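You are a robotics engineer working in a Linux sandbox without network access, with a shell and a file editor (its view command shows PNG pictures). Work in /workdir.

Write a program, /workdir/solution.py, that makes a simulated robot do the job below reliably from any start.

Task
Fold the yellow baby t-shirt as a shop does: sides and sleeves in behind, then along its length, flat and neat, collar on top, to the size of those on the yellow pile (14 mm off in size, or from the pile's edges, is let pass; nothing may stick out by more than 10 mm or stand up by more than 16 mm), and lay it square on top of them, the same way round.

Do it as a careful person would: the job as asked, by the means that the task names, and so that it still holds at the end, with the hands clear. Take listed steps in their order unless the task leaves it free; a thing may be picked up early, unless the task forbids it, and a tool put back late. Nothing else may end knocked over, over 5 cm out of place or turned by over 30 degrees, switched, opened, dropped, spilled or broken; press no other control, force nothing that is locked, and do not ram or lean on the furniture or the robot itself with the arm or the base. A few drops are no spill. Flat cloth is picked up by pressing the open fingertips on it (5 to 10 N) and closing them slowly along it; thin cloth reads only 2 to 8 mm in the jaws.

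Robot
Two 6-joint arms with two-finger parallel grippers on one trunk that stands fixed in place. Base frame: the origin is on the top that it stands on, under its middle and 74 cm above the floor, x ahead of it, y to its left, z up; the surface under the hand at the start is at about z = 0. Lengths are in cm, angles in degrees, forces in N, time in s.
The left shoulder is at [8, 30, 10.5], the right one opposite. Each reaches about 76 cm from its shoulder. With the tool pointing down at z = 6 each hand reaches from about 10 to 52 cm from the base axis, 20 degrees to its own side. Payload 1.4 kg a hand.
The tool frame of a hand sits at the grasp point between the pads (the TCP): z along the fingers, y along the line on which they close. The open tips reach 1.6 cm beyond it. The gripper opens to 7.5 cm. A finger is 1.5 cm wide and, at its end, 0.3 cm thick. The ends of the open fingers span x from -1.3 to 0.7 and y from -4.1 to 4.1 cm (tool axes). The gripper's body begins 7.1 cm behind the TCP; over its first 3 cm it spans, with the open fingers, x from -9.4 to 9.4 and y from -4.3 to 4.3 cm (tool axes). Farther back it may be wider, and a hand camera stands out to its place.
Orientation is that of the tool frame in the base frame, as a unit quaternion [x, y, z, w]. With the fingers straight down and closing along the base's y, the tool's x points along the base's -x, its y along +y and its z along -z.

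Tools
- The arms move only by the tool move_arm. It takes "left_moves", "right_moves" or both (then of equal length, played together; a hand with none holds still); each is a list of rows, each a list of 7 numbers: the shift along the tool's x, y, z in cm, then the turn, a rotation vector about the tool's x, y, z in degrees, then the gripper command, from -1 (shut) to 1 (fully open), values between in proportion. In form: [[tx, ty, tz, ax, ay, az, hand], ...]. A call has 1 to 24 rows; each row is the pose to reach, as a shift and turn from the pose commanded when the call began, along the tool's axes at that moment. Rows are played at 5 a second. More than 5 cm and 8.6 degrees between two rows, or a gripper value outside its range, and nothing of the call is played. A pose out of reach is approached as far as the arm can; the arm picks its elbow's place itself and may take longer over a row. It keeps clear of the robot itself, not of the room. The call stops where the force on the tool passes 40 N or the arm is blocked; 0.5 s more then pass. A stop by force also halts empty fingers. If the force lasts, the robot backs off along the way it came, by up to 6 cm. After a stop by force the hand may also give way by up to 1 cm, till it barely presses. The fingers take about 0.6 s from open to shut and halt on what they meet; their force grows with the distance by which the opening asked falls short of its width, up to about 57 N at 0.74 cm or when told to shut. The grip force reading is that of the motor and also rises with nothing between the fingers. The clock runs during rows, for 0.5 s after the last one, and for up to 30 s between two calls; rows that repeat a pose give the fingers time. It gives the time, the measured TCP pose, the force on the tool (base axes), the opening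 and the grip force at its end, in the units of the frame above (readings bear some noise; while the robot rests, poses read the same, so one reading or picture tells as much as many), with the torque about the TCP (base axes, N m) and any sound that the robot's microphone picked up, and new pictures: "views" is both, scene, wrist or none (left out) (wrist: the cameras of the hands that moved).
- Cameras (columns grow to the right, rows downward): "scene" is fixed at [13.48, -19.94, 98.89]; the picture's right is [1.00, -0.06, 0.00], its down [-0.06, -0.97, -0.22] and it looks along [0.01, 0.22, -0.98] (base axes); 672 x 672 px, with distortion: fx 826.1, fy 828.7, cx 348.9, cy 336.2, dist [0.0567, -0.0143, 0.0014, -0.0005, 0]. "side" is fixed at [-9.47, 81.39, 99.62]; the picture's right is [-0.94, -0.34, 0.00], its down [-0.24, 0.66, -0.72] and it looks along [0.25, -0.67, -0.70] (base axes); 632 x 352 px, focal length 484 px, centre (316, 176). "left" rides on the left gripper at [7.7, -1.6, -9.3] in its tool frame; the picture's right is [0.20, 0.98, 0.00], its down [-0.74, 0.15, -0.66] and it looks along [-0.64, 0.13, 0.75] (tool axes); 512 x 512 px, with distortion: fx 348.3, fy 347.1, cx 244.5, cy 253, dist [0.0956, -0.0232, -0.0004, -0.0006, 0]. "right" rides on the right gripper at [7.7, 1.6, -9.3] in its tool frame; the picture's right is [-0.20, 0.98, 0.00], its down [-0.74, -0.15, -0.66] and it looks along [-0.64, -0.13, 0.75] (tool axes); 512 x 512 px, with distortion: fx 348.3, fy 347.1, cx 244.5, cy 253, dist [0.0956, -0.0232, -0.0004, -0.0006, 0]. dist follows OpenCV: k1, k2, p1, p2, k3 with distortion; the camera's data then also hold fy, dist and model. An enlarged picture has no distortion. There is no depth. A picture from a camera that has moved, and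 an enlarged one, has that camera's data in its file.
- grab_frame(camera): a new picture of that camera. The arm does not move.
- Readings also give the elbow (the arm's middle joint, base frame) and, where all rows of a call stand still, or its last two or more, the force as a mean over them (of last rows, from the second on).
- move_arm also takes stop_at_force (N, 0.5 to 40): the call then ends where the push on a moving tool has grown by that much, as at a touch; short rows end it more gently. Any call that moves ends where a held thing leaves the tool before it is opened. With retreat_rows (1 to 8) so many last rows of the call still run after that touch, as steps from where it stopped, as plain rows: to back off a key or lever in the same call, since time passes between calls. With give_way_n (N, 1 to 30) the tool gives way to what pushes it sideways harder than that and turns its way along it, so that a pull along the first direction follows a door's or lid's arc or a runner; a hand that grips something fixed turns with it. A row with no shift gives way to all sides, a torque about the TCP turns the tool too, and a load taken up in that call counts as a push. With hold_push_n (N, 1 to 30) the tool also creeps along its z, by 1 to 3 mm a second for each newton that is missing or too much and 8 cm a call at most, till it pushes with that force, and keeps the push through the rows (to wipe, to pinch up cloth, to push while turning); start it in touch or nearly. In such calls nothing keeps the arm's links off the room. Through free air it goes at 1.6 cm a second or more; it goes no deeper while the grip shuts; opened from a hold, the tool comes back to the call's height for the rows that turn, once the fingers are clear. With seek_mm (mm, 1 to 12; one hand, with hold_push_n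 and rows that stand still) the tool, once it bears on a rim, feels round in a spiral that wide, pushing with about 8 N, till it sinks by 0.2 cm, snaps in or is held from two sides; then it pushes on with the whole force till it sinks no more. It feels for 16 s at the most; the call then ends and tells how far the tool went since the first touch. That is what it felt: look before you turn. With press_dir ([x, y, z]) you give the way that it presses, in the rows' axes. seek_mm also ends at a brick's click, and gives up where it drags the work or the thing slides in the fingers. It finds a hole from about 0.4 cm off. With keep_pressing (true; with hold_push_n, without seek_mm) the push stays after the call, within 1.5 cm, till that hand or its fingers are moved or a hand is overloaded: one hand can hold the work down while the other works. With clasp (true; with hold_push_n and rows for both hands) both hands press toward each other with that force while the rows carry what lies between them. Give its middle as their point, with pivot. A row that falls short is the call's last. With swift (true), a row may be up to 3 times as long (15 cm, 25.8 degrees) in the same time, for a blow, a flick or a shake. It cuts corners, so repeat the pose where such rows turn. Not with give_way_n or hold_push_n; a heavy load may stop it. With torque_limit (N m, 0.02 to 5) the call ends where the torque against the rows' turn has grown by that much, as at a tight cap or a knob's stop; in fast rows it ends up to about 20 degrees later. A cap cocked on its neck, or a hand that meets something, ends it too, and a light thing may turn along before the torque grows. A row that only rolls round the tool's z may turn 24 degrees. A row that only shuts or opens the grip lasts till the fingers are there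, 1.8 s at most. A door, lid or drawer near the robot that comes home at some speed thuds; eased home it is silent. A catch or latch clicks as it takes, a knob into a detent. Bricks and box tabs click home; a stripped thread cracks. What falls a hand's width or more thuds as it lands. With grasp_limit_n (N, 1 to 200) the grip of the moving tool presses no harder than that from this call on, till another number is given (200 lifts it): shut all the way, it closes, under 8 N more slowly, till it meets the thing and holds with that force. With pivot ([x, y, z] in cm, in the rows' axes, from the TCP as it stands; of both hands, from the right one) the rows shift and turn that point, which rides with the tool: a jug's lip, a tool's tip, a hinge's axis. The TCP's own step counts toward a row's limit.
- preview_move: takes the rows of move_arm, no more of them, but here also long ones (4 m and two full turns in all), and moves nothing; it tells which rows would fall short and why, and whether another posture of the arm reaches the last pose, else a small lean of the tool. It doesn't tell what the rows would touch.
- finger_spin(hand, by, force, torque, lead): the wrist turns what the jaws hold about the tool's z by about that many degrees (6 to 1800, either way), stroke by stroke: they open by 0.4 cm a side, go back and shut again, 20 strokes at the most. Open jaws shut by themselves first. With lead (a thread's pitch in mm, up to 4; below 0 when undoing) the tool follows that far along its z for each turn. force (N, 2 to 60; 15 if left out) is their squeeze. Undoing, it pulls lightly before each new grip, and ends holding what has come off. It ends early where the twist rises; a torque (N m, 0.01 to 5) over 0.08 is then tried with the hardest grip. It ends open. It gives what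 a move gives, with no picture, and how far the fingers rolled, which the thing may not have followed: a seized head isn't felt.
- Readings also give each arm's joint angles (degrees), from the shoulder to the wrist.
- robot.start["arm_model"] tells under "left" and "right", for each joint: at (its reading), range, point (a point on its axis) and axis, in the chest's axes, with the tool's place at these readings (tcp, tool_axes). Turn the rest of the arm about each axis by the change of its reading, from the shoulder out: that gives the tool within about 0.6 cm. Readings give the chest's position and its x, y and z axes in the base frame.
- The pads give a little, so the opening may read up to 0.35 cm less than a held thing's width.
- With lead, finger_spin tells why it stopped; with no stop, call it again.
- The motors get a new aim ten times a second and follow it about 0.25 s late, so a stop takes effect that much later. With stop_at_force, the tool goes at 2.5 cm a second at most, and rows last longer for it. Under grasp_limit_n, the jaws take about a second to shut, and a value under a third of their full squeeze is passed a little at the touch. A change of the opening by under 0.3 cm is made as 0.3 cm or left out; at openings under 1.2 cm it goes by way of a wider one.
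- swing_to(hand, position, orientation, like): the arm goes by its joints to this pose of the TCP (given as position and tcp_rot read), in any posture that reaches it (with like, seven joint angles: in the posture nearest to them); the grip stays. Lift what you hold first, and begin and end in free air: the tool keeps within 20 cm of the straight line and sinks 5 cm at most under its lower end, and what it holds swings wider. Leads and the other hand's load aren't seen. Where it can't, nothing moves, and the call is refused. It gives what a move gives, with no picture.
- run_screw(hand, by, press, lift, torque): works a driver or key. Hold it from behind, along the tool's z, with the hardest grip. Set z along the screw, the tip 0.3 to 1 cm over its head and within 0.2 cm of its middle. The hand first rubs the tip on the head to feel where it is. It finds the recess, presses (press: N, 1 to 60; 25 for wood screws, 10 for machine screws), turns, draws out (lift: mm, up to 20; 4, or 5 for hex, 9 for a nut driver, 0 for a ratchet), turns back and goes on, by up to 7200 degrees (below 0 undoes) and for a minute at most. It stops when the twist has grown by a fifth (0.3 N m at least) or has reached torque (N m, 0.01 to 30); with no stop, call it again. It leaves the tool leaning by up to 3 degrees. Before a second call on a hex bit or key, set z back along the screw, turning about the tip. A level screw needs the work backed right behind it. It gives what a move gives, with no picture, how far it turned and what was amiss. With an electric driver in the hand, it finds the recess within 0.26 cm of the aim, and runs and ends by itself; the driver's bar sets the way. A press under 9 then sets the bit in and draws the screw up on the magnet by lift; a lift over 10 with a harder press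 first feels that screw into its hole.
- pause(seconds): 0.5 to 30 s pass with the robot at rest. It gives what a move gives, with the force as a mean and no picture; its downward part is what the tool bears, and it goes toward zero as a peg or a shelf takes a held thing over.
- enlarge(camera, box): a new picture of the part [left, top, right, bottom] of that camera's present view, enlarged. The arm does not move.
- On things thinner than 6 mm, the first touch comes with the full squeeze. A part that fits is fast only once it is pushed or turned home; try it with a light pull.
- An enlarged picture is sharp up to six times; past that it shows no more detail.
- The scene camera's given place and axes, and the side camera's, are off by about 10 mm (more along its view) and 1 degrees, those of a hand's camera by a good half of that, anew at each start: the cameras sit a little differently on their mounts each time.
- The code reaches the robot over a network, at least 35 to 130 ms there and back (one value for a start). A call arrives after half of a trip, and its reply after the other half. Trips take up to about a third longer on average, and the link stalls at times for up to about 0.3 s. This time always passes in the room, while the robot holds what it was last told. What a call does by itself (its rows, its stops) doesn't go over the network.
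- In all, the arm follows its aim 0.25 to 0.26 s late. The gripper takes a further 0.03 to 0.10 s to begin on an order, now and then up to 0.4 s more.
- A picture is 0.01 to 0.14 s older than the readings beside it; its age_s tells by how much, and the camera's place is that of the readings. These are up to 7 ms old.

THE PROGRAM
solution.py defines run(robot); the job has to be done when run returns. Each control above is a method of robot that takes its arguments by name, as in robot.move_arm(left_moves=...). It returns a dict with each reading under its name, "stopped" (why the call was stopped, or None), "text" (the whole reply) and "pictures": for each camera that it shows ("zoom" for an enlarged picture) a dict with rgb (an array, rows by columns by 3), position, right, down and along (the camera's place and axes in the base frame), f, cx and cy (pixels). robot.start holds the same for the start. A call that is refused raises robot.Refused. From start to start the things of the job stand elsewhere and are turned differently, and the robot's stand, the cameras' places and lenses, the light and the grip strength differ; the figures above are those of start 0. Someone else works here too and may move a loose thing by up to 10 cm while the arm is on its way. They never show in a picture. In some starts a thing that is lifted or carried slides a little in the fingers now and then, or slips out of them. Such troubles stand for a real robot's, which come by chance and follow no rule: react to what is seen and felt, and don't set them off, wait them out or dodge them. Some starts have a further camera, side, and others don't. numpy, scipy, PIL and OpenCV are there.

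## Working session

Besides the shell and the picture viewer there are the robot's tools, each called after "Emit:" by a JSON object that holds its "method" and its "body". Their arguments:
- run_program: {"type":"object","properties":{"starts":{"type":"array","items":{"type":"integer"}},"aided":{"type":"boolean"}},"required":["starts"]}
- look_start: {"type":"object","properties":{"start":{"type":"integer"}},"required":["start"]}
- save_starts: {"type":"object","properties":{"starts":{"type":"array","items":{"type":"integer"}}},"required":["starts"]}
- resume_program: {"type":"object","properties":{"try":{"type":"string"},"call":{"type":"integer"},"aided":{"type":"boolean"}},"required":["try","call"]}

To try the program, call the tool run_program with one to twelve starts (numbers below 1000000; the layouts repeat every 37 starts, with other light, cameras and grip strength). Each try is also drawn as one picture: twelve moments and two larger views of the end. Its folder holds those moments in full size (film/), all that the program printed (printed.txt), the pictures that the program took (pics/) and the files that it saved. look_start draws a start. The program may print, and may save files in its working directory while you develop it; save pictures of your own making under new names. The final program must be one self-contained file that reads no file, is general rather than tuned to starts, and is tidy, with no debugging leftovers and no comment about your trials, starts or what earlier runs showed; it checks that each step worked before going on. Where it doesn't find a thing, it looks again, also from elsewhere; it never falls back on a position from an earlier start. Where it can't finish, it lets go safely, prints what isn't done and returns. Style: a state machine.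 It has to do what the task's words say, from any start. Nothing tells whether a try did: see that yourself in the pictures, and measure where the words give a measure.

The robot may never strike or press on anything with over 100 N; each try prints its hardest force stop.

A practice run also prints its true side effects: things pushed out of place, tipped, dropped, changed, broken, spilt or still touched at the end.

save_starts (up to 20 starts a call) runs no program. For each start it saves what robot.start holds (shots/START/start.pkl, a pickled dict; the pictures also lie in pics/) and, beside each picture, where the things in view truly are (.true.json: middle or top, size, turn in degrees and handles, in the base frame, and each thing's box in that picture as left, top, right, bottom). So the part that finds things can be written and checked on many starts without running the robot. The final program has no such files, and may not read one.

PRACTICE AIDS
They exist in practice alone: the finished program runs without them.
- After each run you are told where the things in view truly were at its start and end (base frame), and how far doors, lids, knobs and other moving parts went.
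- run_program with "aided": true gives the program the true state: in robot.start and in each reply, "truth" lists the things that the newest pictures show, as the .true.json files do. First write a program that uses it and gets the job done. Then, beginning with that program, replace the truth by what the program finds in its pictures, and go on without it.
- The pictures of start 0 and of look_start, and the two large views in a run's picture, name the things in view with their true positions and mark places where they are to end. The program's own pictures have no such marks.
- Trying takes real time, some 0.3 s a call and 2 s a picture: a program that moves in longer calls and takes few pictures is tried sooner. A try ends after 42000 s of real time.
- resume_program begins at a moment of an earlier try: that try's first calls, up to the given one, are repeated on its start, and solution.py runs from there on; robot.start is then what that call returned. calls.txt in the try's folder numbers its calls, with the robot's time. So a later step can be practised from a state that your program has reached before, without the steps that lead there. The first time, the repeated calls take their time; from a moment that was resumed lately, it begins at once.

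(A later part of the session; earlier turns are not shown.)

```bash
cd /workdir; cat src/job.py | head -420
```

```text
from hands import *

# ---------------------------------------------------------------- the job

SHIRT_LENGTH = 33.8
FLAT = Pattern(("hem", (0, 0), (12.5, 0)), ("side", (12.5, 0), (12.9, 19.7)), ("sleeve", (12.9, 19.7), (16.3, 19.3)),
               ("sleeve", (16.3, 19.3), (20.1, 25.2)), ("sleeve", (20.1, 25.2), (13.2, 29.6)),
               ("shoulder", (13.2, 29.6), (6.2, 32.1)), ("collar", (6.2, 32.1), (4.4, SHIRT_LENGTH)),
               ("collar", (4.4, SHIRT_LENGTH), (0, 32.8)))
BODY_ONLY = Pattern(("hem", (0, 0), (12.5, 0)), ("side", (12.5, 0), (12.8, 14)))
STRIP = Pattern(("hem", (0, 0), (5.8, 0)), ("side", (5.8, 0), (8.2, 31)), ("shoulder", (8.2, 31), (6.2, 32.1)),
                ("collar", (6.2, 32.1), (4.4, SHIRT_LENGTH)), ("collar", (4.4, SHIRT_LENGTH), (0, 32.8)))
FOLDED = Pattern(("crease", (0, -8.3), (6.5, -8.1)), ("side", (6.9, -7.4), (7.8, 5.6)),
                 ("shoulder", (7.6, 5.9), (4.4, 8.3)), ("neck", (4.4, 8.3), (0, 7.3)))
BODY_EDGES = ("hem", "side", "shoulder", "collar")
PRINT_PLACE = np.array([.45, -4.5])
PACKET_HALF, PACKET_HEIGHT = PILE_HALF + (-.25, .2), 2
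SIDE_CREASE, HALF_WIDTH, TAPER, HEM_SHORT, HEM_HALF, HEM_LEAN = 9.45, 7.45, 4.2, 2.8, 4.5, 55
HEM_SCOOPS = ((28, 0), (30, -12), (34, -5), (30, -22))
NEAR = np.arange(-30, 31, 10)
PATS = [(2.7, -3.3), (-2.7, -3.3), (-2.7, -6.3), (2.7, -6.3)]
STRETCHES = [(0, along) for along in (3, 0, -3.5, -6.5)]
TOP_PATS = [(across * (-1) ** row, along) for row, along in enumerate((-1, -4, -7, 2, 5)) for across in (2.4, -2.4)]
MIDDLE_PATS = [(1.6, 2), (-1.6, 2), (-1.6, -1), (1.6, -1), (1.6, -3.5), (-1.6, -3.5)]
# Holding the hem: (x, height, firmness, speed) until the shirt hangs still, then (x from the hem's place, ...) to lay it.
HEM_RISE = ((37.5, 22, HOLD, 16), (45.5, 37, LOOSE, 16), (45.5, 36.9, LOOSE, .2), (53.5, 37, LOOSE, 8), (53.5, 36.9, LOOSE, .1))
HEM_FALL = ((32, 29.5, LOOSE, 8), (21.5, 19, HOLD, 8), (12, 9, HOLD, 12), (5.3, 3.2, HOLD, 12))
SIDE_PATS = [(6.8, along) for along in (17, 22, 27)] + [(0, 27), (0, 23)] + [(-6.8, along) for along in (27, 22, 17)]
GRIP_BELOW, GRIP_DEPTH, ALL_LAYERS, REST, SINK, AHEAD = 5, 3.3, .45, 1.2, .8, 10
# The fingers' slope out of the cloth when it is raised by 0, 90, 135 and 180 degrees.
SLOPES_TOWARD, SLOPES_AWAY = (90 - SCOOP_LEAN, 0, -25, -20), (90 - SCOOP_LEAN, -10, -13, -16)
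LANDING_DRIFT, SLIDING_DRIFT = np.array([-.15, .4]), .45
PILE_PRESS, BELOW_SLEEVES = 14, 4.7
SEARCH_PLACES = [(x, y) for x in (22, 40) for y in (0, 22, -22)]
# The state that looks again after each state that ran into trouble.
LOOK_AGAIN = {"spread": "look_over", "draw_out": "look_over", "turn_over": "look_over", "draw_sleeves": "look_over",
              "fold_side": "check_sides", "tuck_hem": "check_sides", "press_sides": "check_sides",
              "fold_length": "check_length", "stack": "check_stack"}
MOST_VISITS, MOST_FRESH_STARTS, MOST_TROUBLES_IN_A_STATE, MOST_STROKES = 60, 5, 3, 2


class Spoiled(Trouble):
    """The folding has to begin anew."""


def folded_shirt(shapes, neat, expected):
    """The frame of a shop-folded shirt on top of a pile, and the share of its outline that shows.

    The outline is blurred by the shirts below, so on a neat shirt the print has its say too.
    Near the expected frame, the print and a part of the outline will do.
    """
    found, within = [(0, None)], 1 if neat else 1.8
    for shape in shapes[:3]:
        shape = shape.top()
        duck = shape.print_frame()
        if duck is None:
            continue
        frame = duck.shifted(*-PRINT_PLACE)
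        if expected and distance(frame.origin, expected.origin) < 6 and FOLDED.share(shape, frame, within=within) > .45:
            found.append((.1, frame))
        for turn in (0, 90, 180, 270) if shape.area < 400 else ():
            frame = FOLDED.fit(shape, duck.angle + turn + np.arange(-40, 41, 10))
            share = FOLDED.share(shape, frame, within=within)
            if distance(frame.local(duck.origin), PRINT_PLACE) > 1 + within or share < .75:
                continue
            shown = share * np.mean(~look_up(shape.hidden, frame.point(*FOLDED.points.T)))
            if neat and not look_up(shape.hidden, duck.origin + 3 * heading(np.arange(0, 360, 45))).any():
                askew = wrap(duck.angle - frame.angle)
                frame = frame.shifted(0, 0, .4 * askew * (abs(askew) < 6))
                frame = frame.shifted(*.7 * (frame.local(duck.origin) - PRINT_PLACE))
            found.append((shown, frame))
    return max(found, key=lambda f: f[0])[::-1]


def reach_across(frame):
    """Half the extent of a pile along y."""
    return np.abs([frame.left[1], frame.up[1]]) @ PILE_HALF


class Job(Hands):
    """Each state looks, acts and returns the next state; None ends the job."""

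    def __init__(self, robot):
        super().__init__(robot)
        self.home = self.place = self.edge = self.shape = self.frame = self.pile_view = self.flared = None
        self.fold_order, self.sides_folded, self.half_length = HANDS, 0, PILE_HALF[1]
        self.hangs = self.layings = self.strokes = self.tucks = self.nudges = 0
        self.smoothings = self.slides = self.fresh_starts = 0
        self.toward_robot = self.doubtful = self.pile_moved = self.stacked = False
        self.visits, self.troubles = Counter(), Counter()

    def work(self):
        state = self.learn_arms
        while state:
            state = self.step(state)

    def step(self, state):
        """Run one state. After trouble let go and look again; if that does not help, begin anew or give up."""
        name = state.__name__
        self.visits[name] += 1
        if self.visits[name] > MOST_VISITS:
            return self.give_up
        try:
            return state()
        except Trouble as trouble:
            print(f"{name}: {trouble}")
            self.log("TROUBLE", trouble)
            self.troubles[name] += 1
            self.recover()
            if isinstance(trouble, Spoiled):
                return self.start_over
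            if self.troubles[name] <= MOST_TROUBLES_IN_A_STATE:
                return getattr(self, LOOK_AGAIN.get(name, name))
            return self.give_up if self.place is None or self.stacked or name == "put_back" else self.start_over

    def recover(self):
        """Set down what is held, let go and get the arms clear, each as far as it can be done."""
        for step in (lambda: self.shape and self.lower(self.shape.centre), self.release, self.park):
            try:
                step()
            except Trouble as trouble:
                print(f"letting go: {trouble}")
                if step == self.park:
                    self.part_arms()

    @property
    def loaded(self):
        return self.pile_top > PILE_HEIGHT

    @property
    def tolerance(self):
        """How far a size or an edge may be off; less is asked with each fresh start."""
        return 1.3 + .15 * self.fresh_starts

    # -------- finding things

    def find_pile(self):
        """Look for the pile from above, and with the hands' cameras if too little of it shows."""
        self.park()
        shapes = Map([self.scene()], self.pile_top - .4).shapes()
        frame, shown = folded_shirt(shapes, not self.loaded, self.pile)
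        if shown < .7:
            blobs = [s.centre for s in shapes if abs(s.centre[1]) > 15]
            guesses = [f.origin for f in (frame, self.pile) if f] + sorted(blobs, key=lambda b: -abs(b[1]))[:1]
            frame = self.search_pile(guesses + [np.array([25, y]) for y in (48, -48, 32, -32)])
            self.park()
        if self.home is None:
            self.home = frame
        elif not self.pile_moved and distance(frame.origin, self.pile.origin) > 3:
            self.home = Frame(self.home.origin + frame.origin - self.pile.origin,
                              self.home.angle + frame.angle - self.pile.angle)
        self.pile, self.pile_moved = frame, False

    def search_pile(self, guesses):
        for point in guesses:
            for _ in range(3):
                shapes = Map([self.overlook(point)], self.pile_top - .4).shapes()
                frame, _ = folded_shirt(shapes, not self.loaded, self.pile)
                near = [s.centre for s in shapes if distance(s.centre, point) < 20]
                if frame and distance(frame.origin, point) < 3.5:
                    return frame
                if not near:
                    break
                point = frame.origin if frame else near[0]
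        raise Spoiled("the shirt has slipped on the pile") if self.loaded else Trouble("the pile is not found")

    def find_shirt(self, height=CLOTH_HEIGHT):
        """Look from above, and with the hands' cameras wherever the shirt goes out of that picture."""
        self.park()
        table = Map([self.scene().blank(self.pile, PILE_HALF + 1.2, PILE_HEIGHT)], height)
        looked = [self.pile.origin]
        while len(looked) < 6:
            shape = next(iter(table.shapes()), None)
            places = SEARCH_PLACES if shape is None else (shape.outline + 3 * shape.outward)[~shape.seen]
            places = np.array([p for p in places if p[0] > 12 and min(distance(p, q) for q in looked) > 11])
            if len(places) < (1 if shape is None else 8):
                break
            near = np.linalg.norm(places[:, None] - places, axis=-1) < 10
            looked.append(places[near[np.argmax(near.sum(1))]].mean(0))
            view = self.overlook(looked[-1]).blank(self.pile, PILE_HALF + 2, PILE_HEIGHT)
            table.add(view if shape is None else register(view, at(looked[-1], 0), shape, 22, 3)[0])
        self.park()
        if not table.shapes():
            raise Trouble("the shirt is not found")
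        return table.shapes()[0]

    def from_above(self, height, beside=None, half=None):
        """The outline of the pile's top as a hand's camera sees it from straight above."""
        self.park()
        view = self.overlook(self.pile.origin)
        self.park()
        if beside is not None:
            view.blank(beside, half + .8, 0)
        shapes = [s for s in Map([view], height).shapes() if distance(s.centre, self.pile.origin) < 8]
        if not shapes:
            raise Trouble("the pile is not where it was")
        return shapes[0]

    def beside_pile(self):
        """Cloth that lies or hangs well off the pile."""
        self.park()
        return Map([self.scene().blank(self.pile, PILE_HALF + 2.5, PILE_HEIGHT + 3)], 1).shapes()

    def find_packet(self, slack=0):
        """The frame in the middle of the folded shirt, and its half sizes; a pile next to it hides its crease."""
        self.shape = self.find_shirt(PACKET_HEIGHT - .5)
        self.frame, half = self.shape.box(self.frame.angle, 40)
        self.log("NOTE K", (2 * half).round(1), round(self.frame.angle))
        if abs(self.pile.origin[1]) < 15:
            self.frame, half[1] = self.frame.shifted(0, half[1] - self.half_length), self.half_length
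        self.half_length = half[1]
        if 2 * np.abs(half - PACKET_HALF).max() > self.tolerance + slack:
            raise Spoiled("the folded shirt measures {:.1f} by {:.1f} cm".format(*2 * half))
        return self.frame, half

    def creased(self, shape, frame):
        """Whether the shirt on the pile is worth smoothing once more."""
        self.log("NOTE cr", round(shape.creases(frame, 5.5, -6.5, 2.2, True), 1))
        return self.smoothings < 3 and shape.creases(frame, 5.5, -6.5, 2.2, True) > 1.5 * self.smoothings

    def collar_end(self, frame):
        """How far along a frame at the hem the shirt reaches, also where its collar droops over the table's edge."""
        seen = frame.local(self.shape.outline)[:, 1].max()
        return max(seen, SHIRT_LENGTH - .5) if frame.point(0, seen)[0] > self.edge else seen

    def drag_pile(self, goal):
        """Press firmly on the pile and slide it, by a way that keeps clear of the arms' feet.

        A shirt on top is pressed near its crease, where its layers cannot slip over each other.
        """
        pile, self.pile = self.pile, None
        turn, way = wrap(goal.angle - pile.angle), [pile.origin, goal.origin]
        inner, (x, y) = sorted(way, key=lambda point: abs(point[1]))
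        if abs(y) > 15 > abs(inner[1]):
            bends = ([(22 if self.loaded else 18, 11), (24, 26), (max(x, 24), 38)] if inner[0] < 23
                     else [(inner[0] + 1, min(abs(y), 23))] * (not self.loaded))
            bends = [np.multiply(bend, (1, np.sign(y))) for bend in bends if bend[1] <= abs(y) and distance(bend, (x, abs(y))) > 5]
            way[1:1] = sorted(bends, key=lambda bend: abs(bend[1] - pile.origin[1]))
        elif distance(*way) < abs(turn) / 3:
            way[1:1] = [goal.origin + (0, np.sign(self.home.origin[1]) * np.clip(abs(turn) / 4, 4, 10))]
        way[-1] = goal.origin + 1.2 * unit(goal.origin - way[-2])
        try:
            if self.loaded:
                way = way - BELOW_SLEEVES * heading(pile.angle + turn * shares_along(way))
                self.drag(way, self.pile_top - 1.3, 1.1 * turn, PILE_PRESS, pile.angle + 90)
            else:
                self.drag(way, self.pile_top - .7, 1.1 * turn, PILE_PRESS)
        finally:
            self.pile, self.pile_moved = goal, True

    # -------- states

    def learn_arms(self):
        """Find out how far each hand truly is from where it is read."""
        for hand in HANDS:
            if self.arm[hand] is self.model[hand]:
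                self.calibrate(hand)
        self.shift({h: (0, 0, 0) for h in HANDS}, opening=4)
        return self.survey

    def survey(self):
        """Find the pile and choose where the shirt is to lie face down, making room for its sleeves."""
        self.find_pile()
        self.toward_robot = self.home.up[0] < 0
        side = np.sign(self.pile.origin[1])
        room = abs(self.pile.origin[1]) - reach_across(self.pile)
        if room < 22:
            self.drag_pile(Frame(self.pile.origin + [0, side * (23.5 - room)], self.pile.angle))
            return self.survey
        self.park()
        edge = Map([self.scene()], 0).far_edge()
        self.edge, self.farthest = min(edge, 50), FARTHEST_X + 10 * (edge < 52)
        self.place = Frame((np.clip(self.edge - SHIRT_LENGTH + .8, 10, 12), side * min(room - 23.5, 0)), 0)
        return self.look_over

    def look_over(self):
        """Tell whether the shirt lies flat on its face, or with its hem straight and free, or neither."""
        shape = self.shape = self.find_shirt()
        frame = self.frame = FLAT.fit(shape, NEAR, BODY_EDGES)
        hem, side, shoulder, collar = (min(FLAT.share(shape, frame, (edge,), sign, 1.5) for sign in (1, -1))
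                                       for edge in BODY_EDGES)
        sleeves = {h: shape.reach(frame, SIDE[h], 15, 32) for h in HANDS}
        if shape.area > 780: self.log("NOTE flat", np.round([hem, side, shoulder, collar], 1), np.round(list(sleeves.values()), 1), round(shape.area))
        face_down = shape.print_frame() is None and shape.area > 720
        creased = shape.creases(frame, 10.5, 3.5, 17) > 10 + 10 * self.layings
        if face_down: self.log("NOTE cr", round(shape.creases(frame, 10.5, 3.5, 17)))
        if face_down and min(hem, side) > .7 and not (creased and 0 < self.layings < 3):
            collar_flat = collar > .55 or frame.point(0, SHIRT_LENGTH)[0] > self.edge + 2
            sleeves_out = min(sleeves.values()) > 20.3 - 1.2 * self.strokes - .5 * self.layings
            if collar_flat and sleeves_out and shoulder > .6 and 0 < self.strokes <= MOST_STROKES:
                self.fold_order = sorted(HANDS, key=sleeves.get)
                self.sides_folded = self.tucks = self.nudges = 0
                return self.fold_side
            if collar_flat and self.strokes < MOST_STROKES and min(sleeves.values()) > 13.3:
                return self.draw_sleeves
        if face_down and 0 < self.layings < 3 and hem > .7:
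            return self.draw_out
        frame = self.frame = BODY_ONLY.fit(shape, 180 + NEAR)
        share, corners = BODY_ONLY.share(shape, frame), shape.gaps(frame.point(np.array([12.2, -12.2]), np.zeros(2)))
        if shape.area > 420: self.log("NOTE rect", round(share, 2), corners.round(1))
        if self.hangs > 2 or self.hangs and (share < .78 or corners.max() > 5) and not shape.hung_square():
            self.doubtful = True
        return self.turn_over if shape.area > 420 and share > .9 and corners.max() < 2.1 else self.spread

    def hang(self, hand, half, jaws):
        """Stops that hold a cuff up until the shirt hangs still, and then lay it down toward the robot."""
        y, stop = self.place.origin[1] + half * SIDE[hand], min(self.edge, 45) - 23
        path = [Stop((stop + 14, y, 31), jaws, LOOSE), Stop((stop + 28, y, 30), jaws, LOOSE, speed=14),
                Stop((stop + 28, y, 29.9), jaws, LOOSE, speed=.2),
                Stop((stop + 13.8, y, 13), jaws, HOLD, speed=14), Stop((stop + 2.5, y, 3), jaws, HOLD, speed=14),
                Stop((stop, y, 1.3), jaws, HOLD, (0, -15 * SIDE[hand]), speed=12)]
        return path + leaving(path[-1], np.array([0, SIDE[hand]]))

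    def hanging(self, corners):
        """The paths, grips and final jaws' lines for hanging the shirt from two corners, the left hand's first."""
        paths, grips, jaws = {}, {}, {}
        for hand, (_, corner, end, side) in zip(HANDS, corners):
            grip = grips[hand] = Grip(corner + 1.3 * end, side, 2.2)
            jaws[hand] = grip.jaws + wrap(-90 * SIDE[hand] - grip.jaws)
            aloft = self.hang(hand, 18.2, jaws[hand])
            paths[hand] = grip.approach() + [
                Stop(at(grip.held, 5), grip.jaws, HOLD),
                Stop(at((grip.held + aloft[0].tip[:2]) / 2, 15), (grip.jaws + jaws[hand]) / 2, LOOSE)] + aloft
        return paths, grips, jaws

    def spread(self):
        """Lift the shirt by its cuffs and lay it out face up, hem away from the robot; turn it first if need be.

        Where the corners taken last were not the cuffs, another one is tried, and gently.
        """
        shape, doubtful = self.shape, self.doubtful
        front = shape.print_frame() or Frame(shape.centre, 180)
        pairs = shape.fresh_pairs() if doubtful else [shape.both_cuffs(front, 1.5 if self.hangs or shape.area > 700 else 4)[::-1]]
        askew = [wrap(90 - bearing(left[1] - right[1])) for left, right in pairs]
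        hangs, self.hangs, self.doubtful = 0 if doubtful else self.hangs, 0, False
        for pair, turn in zip(pairs, askew):
            paths, grips, jaws = self.hanging(pair)
            plan = self.plan(paths) if abs(turn) < (70 if doubtful else 35) else None
            if plan and plan.clash < -.3 and plan.cost < 100:
                break
        else:
            middle = np.array([27, self.place.origin[1]])
            if shape.area > 560:
                self.turn_spread(shape, middle, np.clip(askew[0], -95, 95))
            else:
                self.drag([shape.centre, middle], 0, 1.15 * np.clip(askew[0], -113, 113))
            return self.look_over
        self.hangs, self.layings, self.strokes = hangs + 1, 0, 0
        plan = self.take(paths, grips, shape)
        try:
            self.play(plan, 4, **({"stop_at_force": 22} if doubtful else {}))
        except Trouble as trouble:
            if "force" not in str(trouble):
                raise
            half = np.clip(distance(self.tip("left"), self.tip("right")) / 2 - 1, 9, 18.2)
            self.log("NOTE taut", round(half, 1))
            plan = self.plan({h: self.hang(h, half, jaws[h]) for h in HANDS})
        self.let_go(plan, 2.5)
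        return self.look_over

    def draw_out(self):
        """Slide the shirt away from the robot until the hands have room at its hem."""
        way = np.array([np.clip(16 - self.frame.origin[0], 0, 5), 0])
        self.turn_spread(self.shape, self.shape.centre + way, 0)
        self.shape = self.find_shirt()
        self.frame = BODY_ONLY.fit(self.shape, NEAR)
        return self.turn_over if BODY_ONLY.share(self.shape, self.frame, ("hem",)) > .6 else self.spread

    def turn_over(self):
        """Lift the shirt by its hem and lay it face down, drawing it toward the robot."""
        shape, body, grips, paths = self.shape, self.frame, {}, {}
        self.hangs, self.layings, self.strokes, self.doubtful = 0, self.layings + 1, 0, False
        hem = np.array([shape.edge(body.point(across, 6), -body.up) for across in np.arange(-13, 13.1, .2)])
        straight = hem[np.abs(body.local(hem)[:, 1]) < .8]
        for hand in HANDS:
            end = straight[np.argmax(SIDE[hand] * straight[:, 1])] - 1.3 * body.side(hand) * body.left
            grips[hand] = Grip(shape.edge(end + 3 * body.up, -body.up), body.up)
        half = distance(grips["left"].point, grips["right"].point) / 2 + 1.3
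        for hand, grip in grips.items():
            across, jaws = SIDE[hand] * half, grip.jaws + wrap(-body.angle, 180)
            x, y = self.place.point(across, 0)
            paths[hand] = grip.approach() + [Stop(at(grip.held + body.up, 7), grip.jaws, HOLD, speed=16)] + [
                Stop((start + ahead, y, height), jaws, firm, speed=speed)
                for start, part in ((min(x - 12, 0), HEM_RISE), (x, HEM_FALL)) for ahead, height, firm, speed in part]
            paths[hand].append(Stop((x + 2.3, y - .3 * SIDE[hand], 1.2), jaws, HOLD, (10, 0), 10))
            paths[hand] += leaving(paths[hand][-1], -1.9 * self.place.up)
        self.let_go(self.take(paths, grips, shape))
        return self.look_over

    def draw_sleeves(self):
        """Stroke both sleeves outward at once, which draws them and the shoulders flat."""
        frame, paths = self.frame, {}
        cloth = frame.local(GRID[self.shape.mask])
        drift = np.clip(self.place.local(frame.point(0, 24))[0], -2, 2)
        for hand in HANDS:
            out, jaws = SIDE[hand] * cloth[:, 0] * (cloth[:, 1] > 17), frame.angle + 20 * SIDE[hand]
            across, along = cloth[out > max(out.max() - 3.5, 12.9)].mean(0)
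            start = frame.point(SIDE[hand] * min(max(abs(across) - 1.5, 14.3), out.max() - 1), along)
            end = frame.point(SIDE[hand] * 18.8 - drift * (self.strokes > 0), 23.8)
            paths[hand] = [Stop(at(start, 8), jaws), Stop(at(start, 3.5), jaws, TOUCH, speed=14),
                           Stop(at(start, -.5), jaws, TOUCH, speed=8), Stop(at(end, -.5), jaws, TOUCH, speed=5),
                           Stop(at(end, 7), jaws, HOLD)]
        self.strokes += 1
        plan = self.plan(paths)
        self.play(plan, 1, opening=2.6)
        self.confirm(self.shape)
        self.play(plan)
        return self.look_over

    def fold_side(self):
        """Fold one side and its sleeve onto the back, by the cuff; the crease runs a little inward toward the hem."""
        hand, frame, crease = self.fold_order[self.sides_folded], self.frame, SIDE_CREASE
        if self.sides_folded:
            crease += np.clip(HALF_WIDTH - self.shape.reach(frame, -SIDE[hand], 16, 28), -1, 1)
        cuff = self.shape.farthest(SIDE[hand] * frame.left)
        across, along = frame.local(cuff)
        target = frame.point(2 * SIDE[hand] * crease - across, along + TAPER)
        self.fold_over(hand, cuff, target, -SIDE[hand] * frame.left, self.shape, -3.3 * frame.up)
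        return self.check_sides
```

```bash
cd /workdir; sed -n 420,662p src/job.py
```

```text
    def check_sides(self):
        """Tell by the shirt's width how many sides are folded, and measure how far those reach."""
        shape = self.shape = self.find_shirt(.7)
        width = shape.reach(self.frame, 1, 14, 40) + shape.reach(self.frame, -1, 14, 40)
        self.sides_folded = int(width < 33) + int(width < 22)
        if not self.sides_folded:
            return self.look_over
        if self.sides_folded == 1:
            self.frame = FLAT.fit(shape, NEAR, BODY_EDGES, SIDE[self.fold_order[1]])
        else:
            self.frame = STRIP.fit(shape, NEAR, stretch=.2)
        for hand in self.fold_order[:self.sides_folded]:
            self.log("NOTE", hand[0], np.round([shape.reach(self.frame, SIDE[hand], a, a + 5) for a in (0, 8, 16, 21, 26)], 1))
            hem, waist, upper = (shape.reach(self.frame, SIDE[hand], *part) for part in ((-3, 8), (10, 14), (14, 31)))
            flared = hem > min(max(7.2, waist + .7), 8.5) + .4 * self.tucks
            if (hem < 4.2 or not 6.4 < upper < 10.2 or flared and self.tucks > 3
                    or self.collar_end(self.frame) - self.frame.local(shape.outline)[:, 1].min() < SHIRT_LENGTH - 2.5):
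                raise Spoiled(f"the {hand} side is not folded straight")
            if flared:
                self.flared = hand
                return self.tuck_hem
        return self.fold_side if self.sides_folded == 1 else self.press_sides

    def tuck_hem(self):
        """Turn in a corner of the hem that has not followed its side."""
        hand, frame, shape = self.flared, self.frame, self.shape
        out, low = SIDE[hand] * frame.left, shape.outline[frame.local(shape.outline)[:, 1] < 8]
        corner = low[np.argmax(low @ (out - .5 * frame.up))]
        self.tucks += 1
        self.fold_over(hand, shape.edge(corner + 1.2 * frame.up - 4 * out, out), frame.point(1.5 * SIDE[hand], 1.4), -out, shape)
        return self.check_sides

    def press_sides(self):
        """Pat the side folds and the sleeves down, so that they keep their place."""
        self.pat(self.frame, SIDE_PATS, 0, 2.6)
        return self.fold_length

    def fold_length(self):
        """Take the hem by both sides and lay it on the shoulders."""
        shape = self.shape = self.find_shirt(.7)
        strip = STRIP.fit(shape, NEAR, stretch=.2)
        top, ways = self.collar_end(strip), []
        middle = (shape.reach(strip, 1, 23, 29) - shape.reach(strip, -1, 23, 29)) / 2
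        self.frame = strip.shifted(0, top - PILE_HALF[1])
        for lean, skew in HEM_SCOOPS:
            grips, paths = side_scoops(shape, strip, 2, 1.8, lean, skew, turn=-strip.angle), {}
            half = distance(grips["left"].shut, grips["right"].shut) / 2
            for hand, grip in grips.items():
                end = strip.point(middle + SIDE[hand] * min(half, HEM_HALF), top - HEM_SHORT - 2)
                inward = -SIDE[hand] * strip.left
                paths[hand] = grip.approach(2.5) + [Stop(at(grip.shut, 1), grip.jaws, STEADY, grip.lean, speed=9)]
                paths[hand] += arc(grip.shut, end, grip.jaws, .6, 2.6, lean=HEM_LEAN * inward, roll=180 * SIDE[hand])
                paths[hand] += leaving(paths[hand][-1], -2.2 * inward)
            plan = self.plan_grips(paths, grips, 3)
            self.log("hem", lean, skew, round(plan.cost), round(plan.clash, 1))
            ways.append((plan.cost + abs(skew) + lean - 28 + 100 * max(plan.clash, 0), paths, grips))
        cost, paths, grips = min(ways, key=lambda way: way[0])
        better = np.array([min(self.edge - 28.5, 14), 0]) - strip.origin
        if cost > 100 and np.linalg.norm(better) > .8 and self.nudges < 2:
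            self.nudges += 1
            self.drag([strip.point(0, 20), strip.point(0, 20) + np.clip(better, -4, 4)], -.3, -strip.angle)
            return self.check_sides
        self.let_go(self.take(paths, grips, shape, thin=False))
        return self.check_length

    def check_length(self):
        """Tell whether the hem has been folded over, and draw the folded shirt back from the table's edge."""
        self.shape = self.find_shirt(.7)
        if np.ptp(self.shape.outline @ self.frame.up) > SHIRT_LENGTH - 6:
            return self.check_sides
        if (beyond := self.frame.point(0, PILE_HALF[1])[0] - self.edge) > 1.5:
            self.drag([self.shape.centre, self.shape.centre - (beyond + 1, 0)], .2)
        return self.press

    def press(self):
        """Pat the folds down."""
        self.pat(self.find_packet(1.3)[0], PATS, 0, WIDE)
        return self.turn_packet

    def stations(self):
        """Where the folded shirt and the pile are to lie, in line and crease to crease, for turning it over."""
        side = np.sign(self.home.origin[1])
        if self.toward_robot:
            nearer = np.clip(44 - self.edge, 0, 1.5)
            return Frame((37 - nearer, -6 * side), 0), Frame((17 - nearer, side), 180)
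        return Frame((18.6, 0), 180), Frame((39.4, 0), 0)

    def allowance(self):
        """How far off the pile's middle the shirt has to lie, since sliding the pile back will shift it a little."""
        return -SLIDING_DRIFT * unit(self.pile.local(self.home.origin))

    def turn_packet(self):
        """Slide the folded shirt to its station."""
        packet, goal = self.find_packet()[0], self.stations()[0]
        self.log("NOTE cr", round(self.shape.creases(packet, 5.5, -7.3, 3)))
        if self.shape.creases(packet, 5.5, -7.3, 3) > 11 + 3 * self.fresh_starts:
            raise Spoiled("the folded shirt is rumpled")
        turn = wrap(goal.angle - packet.angle)
        if abs(turn) < 6 and distance(packet.origin, goal.origin) < 2:
            return self.fetch_pile
        if abs(turn) > 100:
            turn, goal = turn / 2, Frame((28, 0), 0)
        self.drag([packet.origin, goal.origin], .2, 1.05 * turn)
        self.frame = Frame(goal.origin, packet.angle + turn)
        return self.turn_packet

    def fetch_pile(self):
        """Slide the pile to its station."""
        self.find_pile()
        goal = self.stations()[1]
        if distance(self.pile.origin, goal.origin) < 2 and abs(wrap(goal.angle - self.pile.angle)) < 10:
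            return self.stack
        self.drag_pile(goal)
        return self.fetch_pile

    def stack(self):
        """Lift the folded shirt by its shoulders and hem together, and turn it over onto the pile."""
        packet, half = self.find_packet(.4)
        self.pile_view = FOLDED.fit(self.from_above(PILE_HEIGHT - .6, packet, half), self.pile.angle + np.arange(-5, 6, 5))
        self.log("NOTE V", self.pile.local(self.pile_view.origin).round(1), round(wrap(self.pile_view.angle - self.pile.angle), 1))
        if distance(self.pile_view.origin, self.pile.origin) > 3:
            return self.fetch_pile
        goal = self.pile.shifted(*self.allowance() - LANDING_DRIFT, 180)
        depth, paths = GRIP_DEPTH + .4 * self.troubles["stack"], {}
        grips = side_scoops(self.shape, packet, half[1] - GRIP_BELOW, depth, SCOOP_LEAN, FLIP_SKEW, ALL_LAYERS)
        slopes = SLOPES_TOWARD if self.toward_robot else SLOPES_AWAY
        for hand, grip in grips.items():
            across, along = packet.local(grip.shut)
            drop, top = along + half[1], PILE_HEIGHT + REST
            lift = [(packet, drop * heading(raised) + [-half[1], 1], raised, 12) for raised in (0, 30, 60)]
            carry = [(packet, (-half[1] + 1, top + drop), 90, 12), (goal, (half[1] - .5, top + drop), 90, 10)]
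            lay = [(goal, drop * heading(raised) + [half[1], top - SINK * np.sin(np.radians(raised))], min(raised + AHEAD, 180), 7)
                   for raised in (100, 120, 140, 160, 180)]
            paths[hand] = grip.approach(2.5) + [
                tipped(frame, across, *place, raised, np.interp(raised, [0, 90, 135, 180], slopes), speed)
                for frame, place, raised, speed in lift + carry + lay]
            paths[hand] += leaving(paths[hand][-1], -3.5 * unit(paths[hand][-1].lean))
        plan = self.take(paths, grips, self.shape, thin=False)
        self.pile_top, self.smoothings = PILE_HEIGHT + PACKET_HEIGHT, 0
        self.let_go(plan, 2.2)
        return self.check_stack

    def check_stack(self):
        """Tell whether the shirt is on the pile or has not been lifted."""
        if self.loaded and self.beside_pile():
            raise Spoiled("the shirt has not all come onto the pile")
        return self.smooth if self.loaded else self.turn_packet

    def smooth(self):
        """Draw the slack out of the front."""
        self.stretch(self.pile, STRETCHES, PILE_HEIGHT + .2)
        self.smoothings += 1
        return self.pat_down

    def pat_down(self):
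        """Press the shirt flat on the pile."""
        self.pat(self.pile, MIDDLE_PATS if self.stacked else TOP_PATS, PILE_HEIGHT + .1, WIDE)
        return self.inspect if self.stacked else self.square_up

    def square_up(self):
        """Measure the shirt against the pile as it was seen before."""
        shape = self.from_above(PILE_HEIGHT + 1.2)
        frame, duck = Frame(self.pile_view.origin, self.pile.angle).shifted(*self.allowance()), shape.print_frame()
        outline = frame.local(shape.outline[shape.seen])
        beyond = np.array([outline.max(0), -outline.min(0)]) - PILE_HALF
        self.log("NOTE Q", -beyond[1].round(1), beyond[0].round(1), duck and frame.local(duck.origin).round(1))
        if duck is None or max(beyond.max() + .2, np.abs([*beyond, beyond.sum(0)]).max()) > self.tolerance + .15:
            raise Spoiled("the shirt does not lie square on the pile")
        if self.creased(shape, frame):
            return self.smooth
        self.stacked, self.smoothings = True, 1
        return self.put_back

    def put_back(self):
        """Slide the pile back to its place; each further slide has to be more needed."""
        self.find_pile()
        off = max(distance(self.pile.origin, self.home.origin) / 5, abs(wrap(self.home.angle - self.pile.angle)) / 30)
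        if off > min(.45 + .08 * self.slides, .8):
            self.slides += 1
            self.drag_pile(self.home)
            return self.put_back
        self.slides = 0
        return self.pat_down if self.stacked else self.survey

    def inspect(self):
        """Make sure that the sliding has left the shirt square and smooth on the pile."""
        shape = self.from_above(PILE_HEIGHT + 1.2)
        frame, half = shape.box(self.pile.angle, 12)
        self.log("NOTE I", (2 * half).round(1))
        if shape.print_frame() is None or 2 * (half - PILE_HALF).max() > self.tolerance + .6:
            raise Spoiled("the shirt has slipped on the pile")
        return self.smooth if self.creased(shape, frame) else self.finish

    def finish(self):
        """Hold the hands clear."""
        self.go({h: [Stop(CLEAR * [1, SIDE[h], 1])] for h in HANDS}, opening=WIDE)

    def start_over(self):
        """Clear the table for folding the shirt anew."""
        self.fresh_starts, self.stacked = self.fresh_starts + 1, False
        if self.fresh_starts > MOST_FRESH_STARTS:
            return self.give_up
        self.troubles.clear()
        self.hangs, self.layings, self.strokes, self.slides, self.doubtful = 0, 0, MOST_STROKES + 1, 0, True
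        if self.loaded:
            return self.take_off
        return self.put_back if abs(self.pile.origin[1]) < 15 else self.survey

    def take_off(self):
        """Pinch the shirt, lift it off the pile and set it down out of the pile's way."""
        beside, end = self.beside_pile(), np.array([26, 0])
        if abs(self.pile.origin[1]) < 15:
            end = np.array([max(self.stations()[0].origin[0], 21), -14 * np.sign(self.home.origin[1])])
        spot, floor = (beside[0].centre, 0) if beside else (self.pile.origin, PILE_HEIGHT + .5)
        hand, grip = "left" if spot[1] + end[1] > 0 else "right", Grip(spot, self.pile.left, 1)
        path = [stop.shifted((0, 0, floor)) for stop in grip.approach()]
        path += [Stop(at(self.away_from_foot(hand, point), 33), grip.jaws, LOOSE, speed=12) for point in (spot, (spot + end) / 2)]
        path += [Stop(at(end, height), grip.jaws, LOOSE, speed=speed) for height, speed in ((33, 12), (32.9, .1), (6, 12))]
        plan = self.plan_grips({hand: path + leaving(path[-1], np.array([0, SIDE[hand]]))}, {hand: grip}, 3)
        self.play(plan, 3, opening=grip.opening)
        self.pinch({hand: grip})
        self.let_go(plan, 4)
        if not self.beside_pile():
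            raise Trouble("the shirt is still on the pile")
        self.pile_top = PILE_HEIGHT
        return self.put_back

    def give_up(self):
        """Put the pile back if that can be done, and say what is left."""
        try:
            for _ in range(6 if self.home else 0):
                if self.put_back() != self.put_back:
                    break
            self.finish()
        except Trouble as trouble:
            print(f"Not done: the pile may be out of its place ({trouble}).")
        if not self.stacked:
            print("Not done: the shirt does not lie folded and square on the pile.")


def run(robot):
    Job(robot).work()
```

```bash
cd /workdir; grep -n "def print_frame" -A32 src/vision.py; grep -n "def creases" -A22 src/vision.py; tail -30 runs/131_start7/log.txt | cut -c1-200; ls runs/131_start7 | head -80 | tr '\n' ' '
```

```text
323:    def print_frame(self):
324-        """Where the print shows, and which way is up by it: the duck sits above blue waves."""
325-        red, green, blue = np.log(self.map.rgb + 4.).transpose(2, 0, 1)
326-        spots = shrunk(self.mask, .4) & (green > np.median(green[self.mask]) - .5)
327-        pale = spots & (green - blue < .45 * np.median((green - blue)[self.mask]))
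328-        white = shrunk(pale & (green > np.median(green[self.mask]) + .08), .2)
329-        waves = pale & (green < np.median(green[self.mask]) + .05) & (red - green < .04) & ~grown(white, .6)
330-        if white.sum() * CELL ** 2 < .5:
331-            return None
332-        centre, line = GRID[white].mean(0), GRID[waves]
333-        if len(line) * CELL ** 2 < .3:
334-            return Frame(centre, bearing(centre - self.centre))
335-        up = bearing(centre - line.mean(0))
336-        spreads, ways = np.linalg.eigh(np.cov(line.T))
337-        return Frame(centre, up + wrap(bearing(ways[:, 0]) - up, 180) * (spreads[1] > 2 + 20 * spreads[0]))
338-
339-    def creases(self, frame, half, low, high, lengthwise=False):
340-        """The area of the dark lines on unprinted cloth within a box in a frame; all, or only those along x."""
341-        red, green, blue = np.log(self.map.rgb + np.float32(4)).transpose(2, 0, 1)
342-        kernel = np.ones((1, 7), np.uint8) if lengthwise else disc(.7)
343-        dark = cv2.morphologyEx(cv2.GaussianBlur((red + green) / 2, (0, 0), .8), cv2.MORPH_BLACKHAT, kernel) > .08
344-        plain = shrunk(self.mask & (green - blue > .6 * np.median((green - blue)[self.mask])), .8)
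345-        across, along = np.moveaxis(frame.local(GRID), -1, 0)
346-        return (dark & plain & (np.abs(across) < half) & (along > low) & (along < high)).sum() * CELL ** 2
347-
348-    def straight_run(self, start, step, longest=10):
349-        """How far the outline goes on straight from one of its points."""
350-        points = np.take(self.outline, start + step * np.arange(2, 4 * longest + 1), axis=0, mode="wrap")
351-        for count in range(4, len(points)):
352-            if np.abs((points[:count] - points[0]) @ heading(bearing(points[count] - points[0]) + 90)).max() > .5:
353-                break
354-        return (count + 2) / 4
355-
339:    def creases(self, frame, half, low, high, lengthwise=False):
340-        """The area of the dark lines on unprinted cloth within a box in a frame; all, or only those along x."""
341-        red, green, blue = np.log(self.map.rgb + np.float32(4)).transpose(2, 0, 1)
342-        kernel = np.ones((1, 7), np.uint8) if lengthwise else disc(.7)
343-        dark = cv2.morphologyEx(cv2.GaussianBlur((red + green) / 2, (0, 0), .8), cv2.MORPH_BLACKHAT, kernel) > .08
344-        plain = shrunk(self.mask & (green - blue > .6 * np.median((green - blue)[self.mask])), .8)
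345-        across, along = np.moveaxis(frame.local(GRID), -1, 0)
346-        return (dark & plain & (np.abs(across) < half) & (along > low) & (along < high)).sum() * CELL ** 2
347-
348-    def straight_run(self, start, step, longest=10):
349-        """How far the outline goes on straight from one of its points."""
350-        points = np.take(self.outline, start + step * np.arange(2, 4 * longest + 1), axis=0, mode="wrap")
351-        for count in range(4, len(points)):
352-            if np.abs((points[:count] - points[0]) @ heading(bearing(points[count] - points[0]) + 90)).max() > .5:
353-                break
354-        return (count + 2) / 4
355-
356-    def cuffs(self):
357-        """Corners with a stitch line along a short end and a long straight side: (score, corner, end, side)."""
358-        ring, shade = self.outline, np.log(self.map.rgb[..., :2].sum(2) + 10.)
359-        bend = wrap(bearing(np.roll(ring, -6, 0) - ring) - bearing(ring - np.roll(ring, 6, 0)))
360-        found = []
361-        for i in np.flatnonzero((bend == ndimage.maximum_filter1d(bend, 11, mode="wrap")) & (bend > 40) & self.seen):
  plan cost=2 clash=-2.6
  #212 t=550 w=4696 |l [15.1 50.  14.1] d=[ 0.1 -0.   0.1] [186.   1.  10.] o=7.46 f=3.3
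PILE [19.3 51.5] 193 ([19.2, 51.3, 5.0], 194.0)
STATE survey call 212
  plan cost=1 clash=-1.5
  #214 t=554 w=4701 |l [17.7 50.5 20.7] d=[0.  0.2 0.1] [198.  25.  14.] o=7.46 f=-1.7
OVER [19. 51.] [19.4 51.  33.9]
  plan cost=2 clash=-2.6
  #215 t=556 w=4704 |l [14.9 50.  14.4] d=[-0.1  0.   0.4] [186.   1.  10.] o=7.46 f=2.8
PILE [19.3 51.5] 193 ([19.2, 51.3, 5.0], 194.0)
STATE look_over call 216
SHIRT 22 188 top=8.1 z=3.1 open=0.21
STATE spread call 217
  plan cost=65 clash=-0.3
  #219 t=571 w=4734 |l [37.9 -7.2  1.9] d=[-0.1  0.2 -0.3] [-64.   8. -16.] o=3.96 f=0.9 |r [ 37.9 -19.9   2. ] d=[ 0.  -0.3 -0.2] [-111.    8.   24.] o=3.96 f=0.0
REG left [0. 0.] 0
OFFSET left [0. 0.]
REG right [-0.7 -2.8] 0.28
OFFSET right [0. 0.]
  plan cost=53 clash=0.0
  #221 t=574 w=4803 |l [38.3 -7.6  0.3] d=[0.1 0.  1.1] [-64.   8. -16.] o=3.96 f=8.5 |r [ 38.8 -19.3   0.4] d=[0.9 0.  1.2] [-111.    8.   24.] o=3.96 f=5.9
  #222 t=576 w=4847 |l [37.9 -8.4  0.5] d=[ 0.5 -0.1  1.3] [-64.   8. -16.] o=0.36 f=3.0 |r [ 39.5 -19.3   0.4] d=[0.7 0.4 1.2] [-111.    8.   24.] o=0.17 f=4.1
PINCH calls 1 ('l', 0.36) ('r', 0.17)
  #223 t=594 w=5288 |l [35.9 17.2 31. ] d=[-0.2 -0.8  0. ] [  0.  41. -13.] o=0.33 f=3.5 |r [ 35.9 -17.5  30.8] d=[-0.1  0.5 -0.2] [-0. 41. 21.] o=0.17 f=-0.9
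  #225 t=600 w=5425 |l [22.4 17.4  1.4] d=[ 0.3 -0.5  0.1] [  0.   0. -15.] o=0.33 f=1.5 |r [ 22.4 -17.3   1.5] d=[0.4 0.6 0.2] [-0.  0. 15.] o=0.17 f=1.2
  #226 t=604 w=5505 |l [22.3 17.6  1.3] d=[ 0.2 -0.3 -0. ] [  0.   0. -15.] o=2.54 f=-0.6 |r [ 22.3 -17.5   1.4] d=[0.3 0.4 0.1] [-0.  0. 15.] o=2.48 f=0.5
  #227 t=606 w=5526 |l [22.2 19.7  7. ] d=[ 0.1  0.1 -0.3] [  0.   0. -10.] o=2.54 f=-1.9 |r [ 22.  -20.    7.1] d=[ 0.  -0.3 -0.2] [-0.  0. 10.] o=2.48 f=-1.5
STATE look_over call 227
  plan cost=1 clash=-2.7
  #228 t=608 w=5541 |l [40.  30.1 15.8] d=[-0.   0.1 -0.2] [ 0. 14. -0.] o=2.54 f=3.5 |r [ 39.6 -30.2  16.1] d=[-0.4 -0.2  0.1] [-0. 14. -0.] o=2.48 f=-1.9
calls.txt check_length_128.pkl check_sides_101.pkl check_sides_110.pkl check_stack_167.pkl draw_sleeves_89.pkl end_227.pkl fetch_pile_142.pkl fetch_pile_151.pkl film film.png fold_length_116.pkl fold_side_103.pkl fold_side_94.pkl learn_arms_0.pkl log.txt look_over_216.pkl look_over_227.pkl look_over_59.pkl look_over_65.pkl look_over_76.pkl look_over_87.pkl look_over_92.pkl p01.jpg p02.jpg p03.jpg p04.jpg p05.jpg p06.jpg p07.jpg p08.jpg p09.jpg p10.jpg p11.jpg p12.jpg p13.jpg p14.jpg p15.jpg p16.jpg p17.jpg p18.jpg p19.jpg p20.jpg p21.jpg p22.jpg pat_down_183.pkl pics press_130.pkl press_sides_112.pkl printed.txt put_back_201.pkl put_back_208.pkl smooth_170.pkl solution.py spread_217.pkl spread_60.pkl spread_67.pkl square_up_187.pkl stack_153.pkl start_over_192.pkl survey_212.pkl survey_53.pkl take_off_192.pkl turn_over_78.pkl turn_packet_133.pkl turn_packet_140.pkl 
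```

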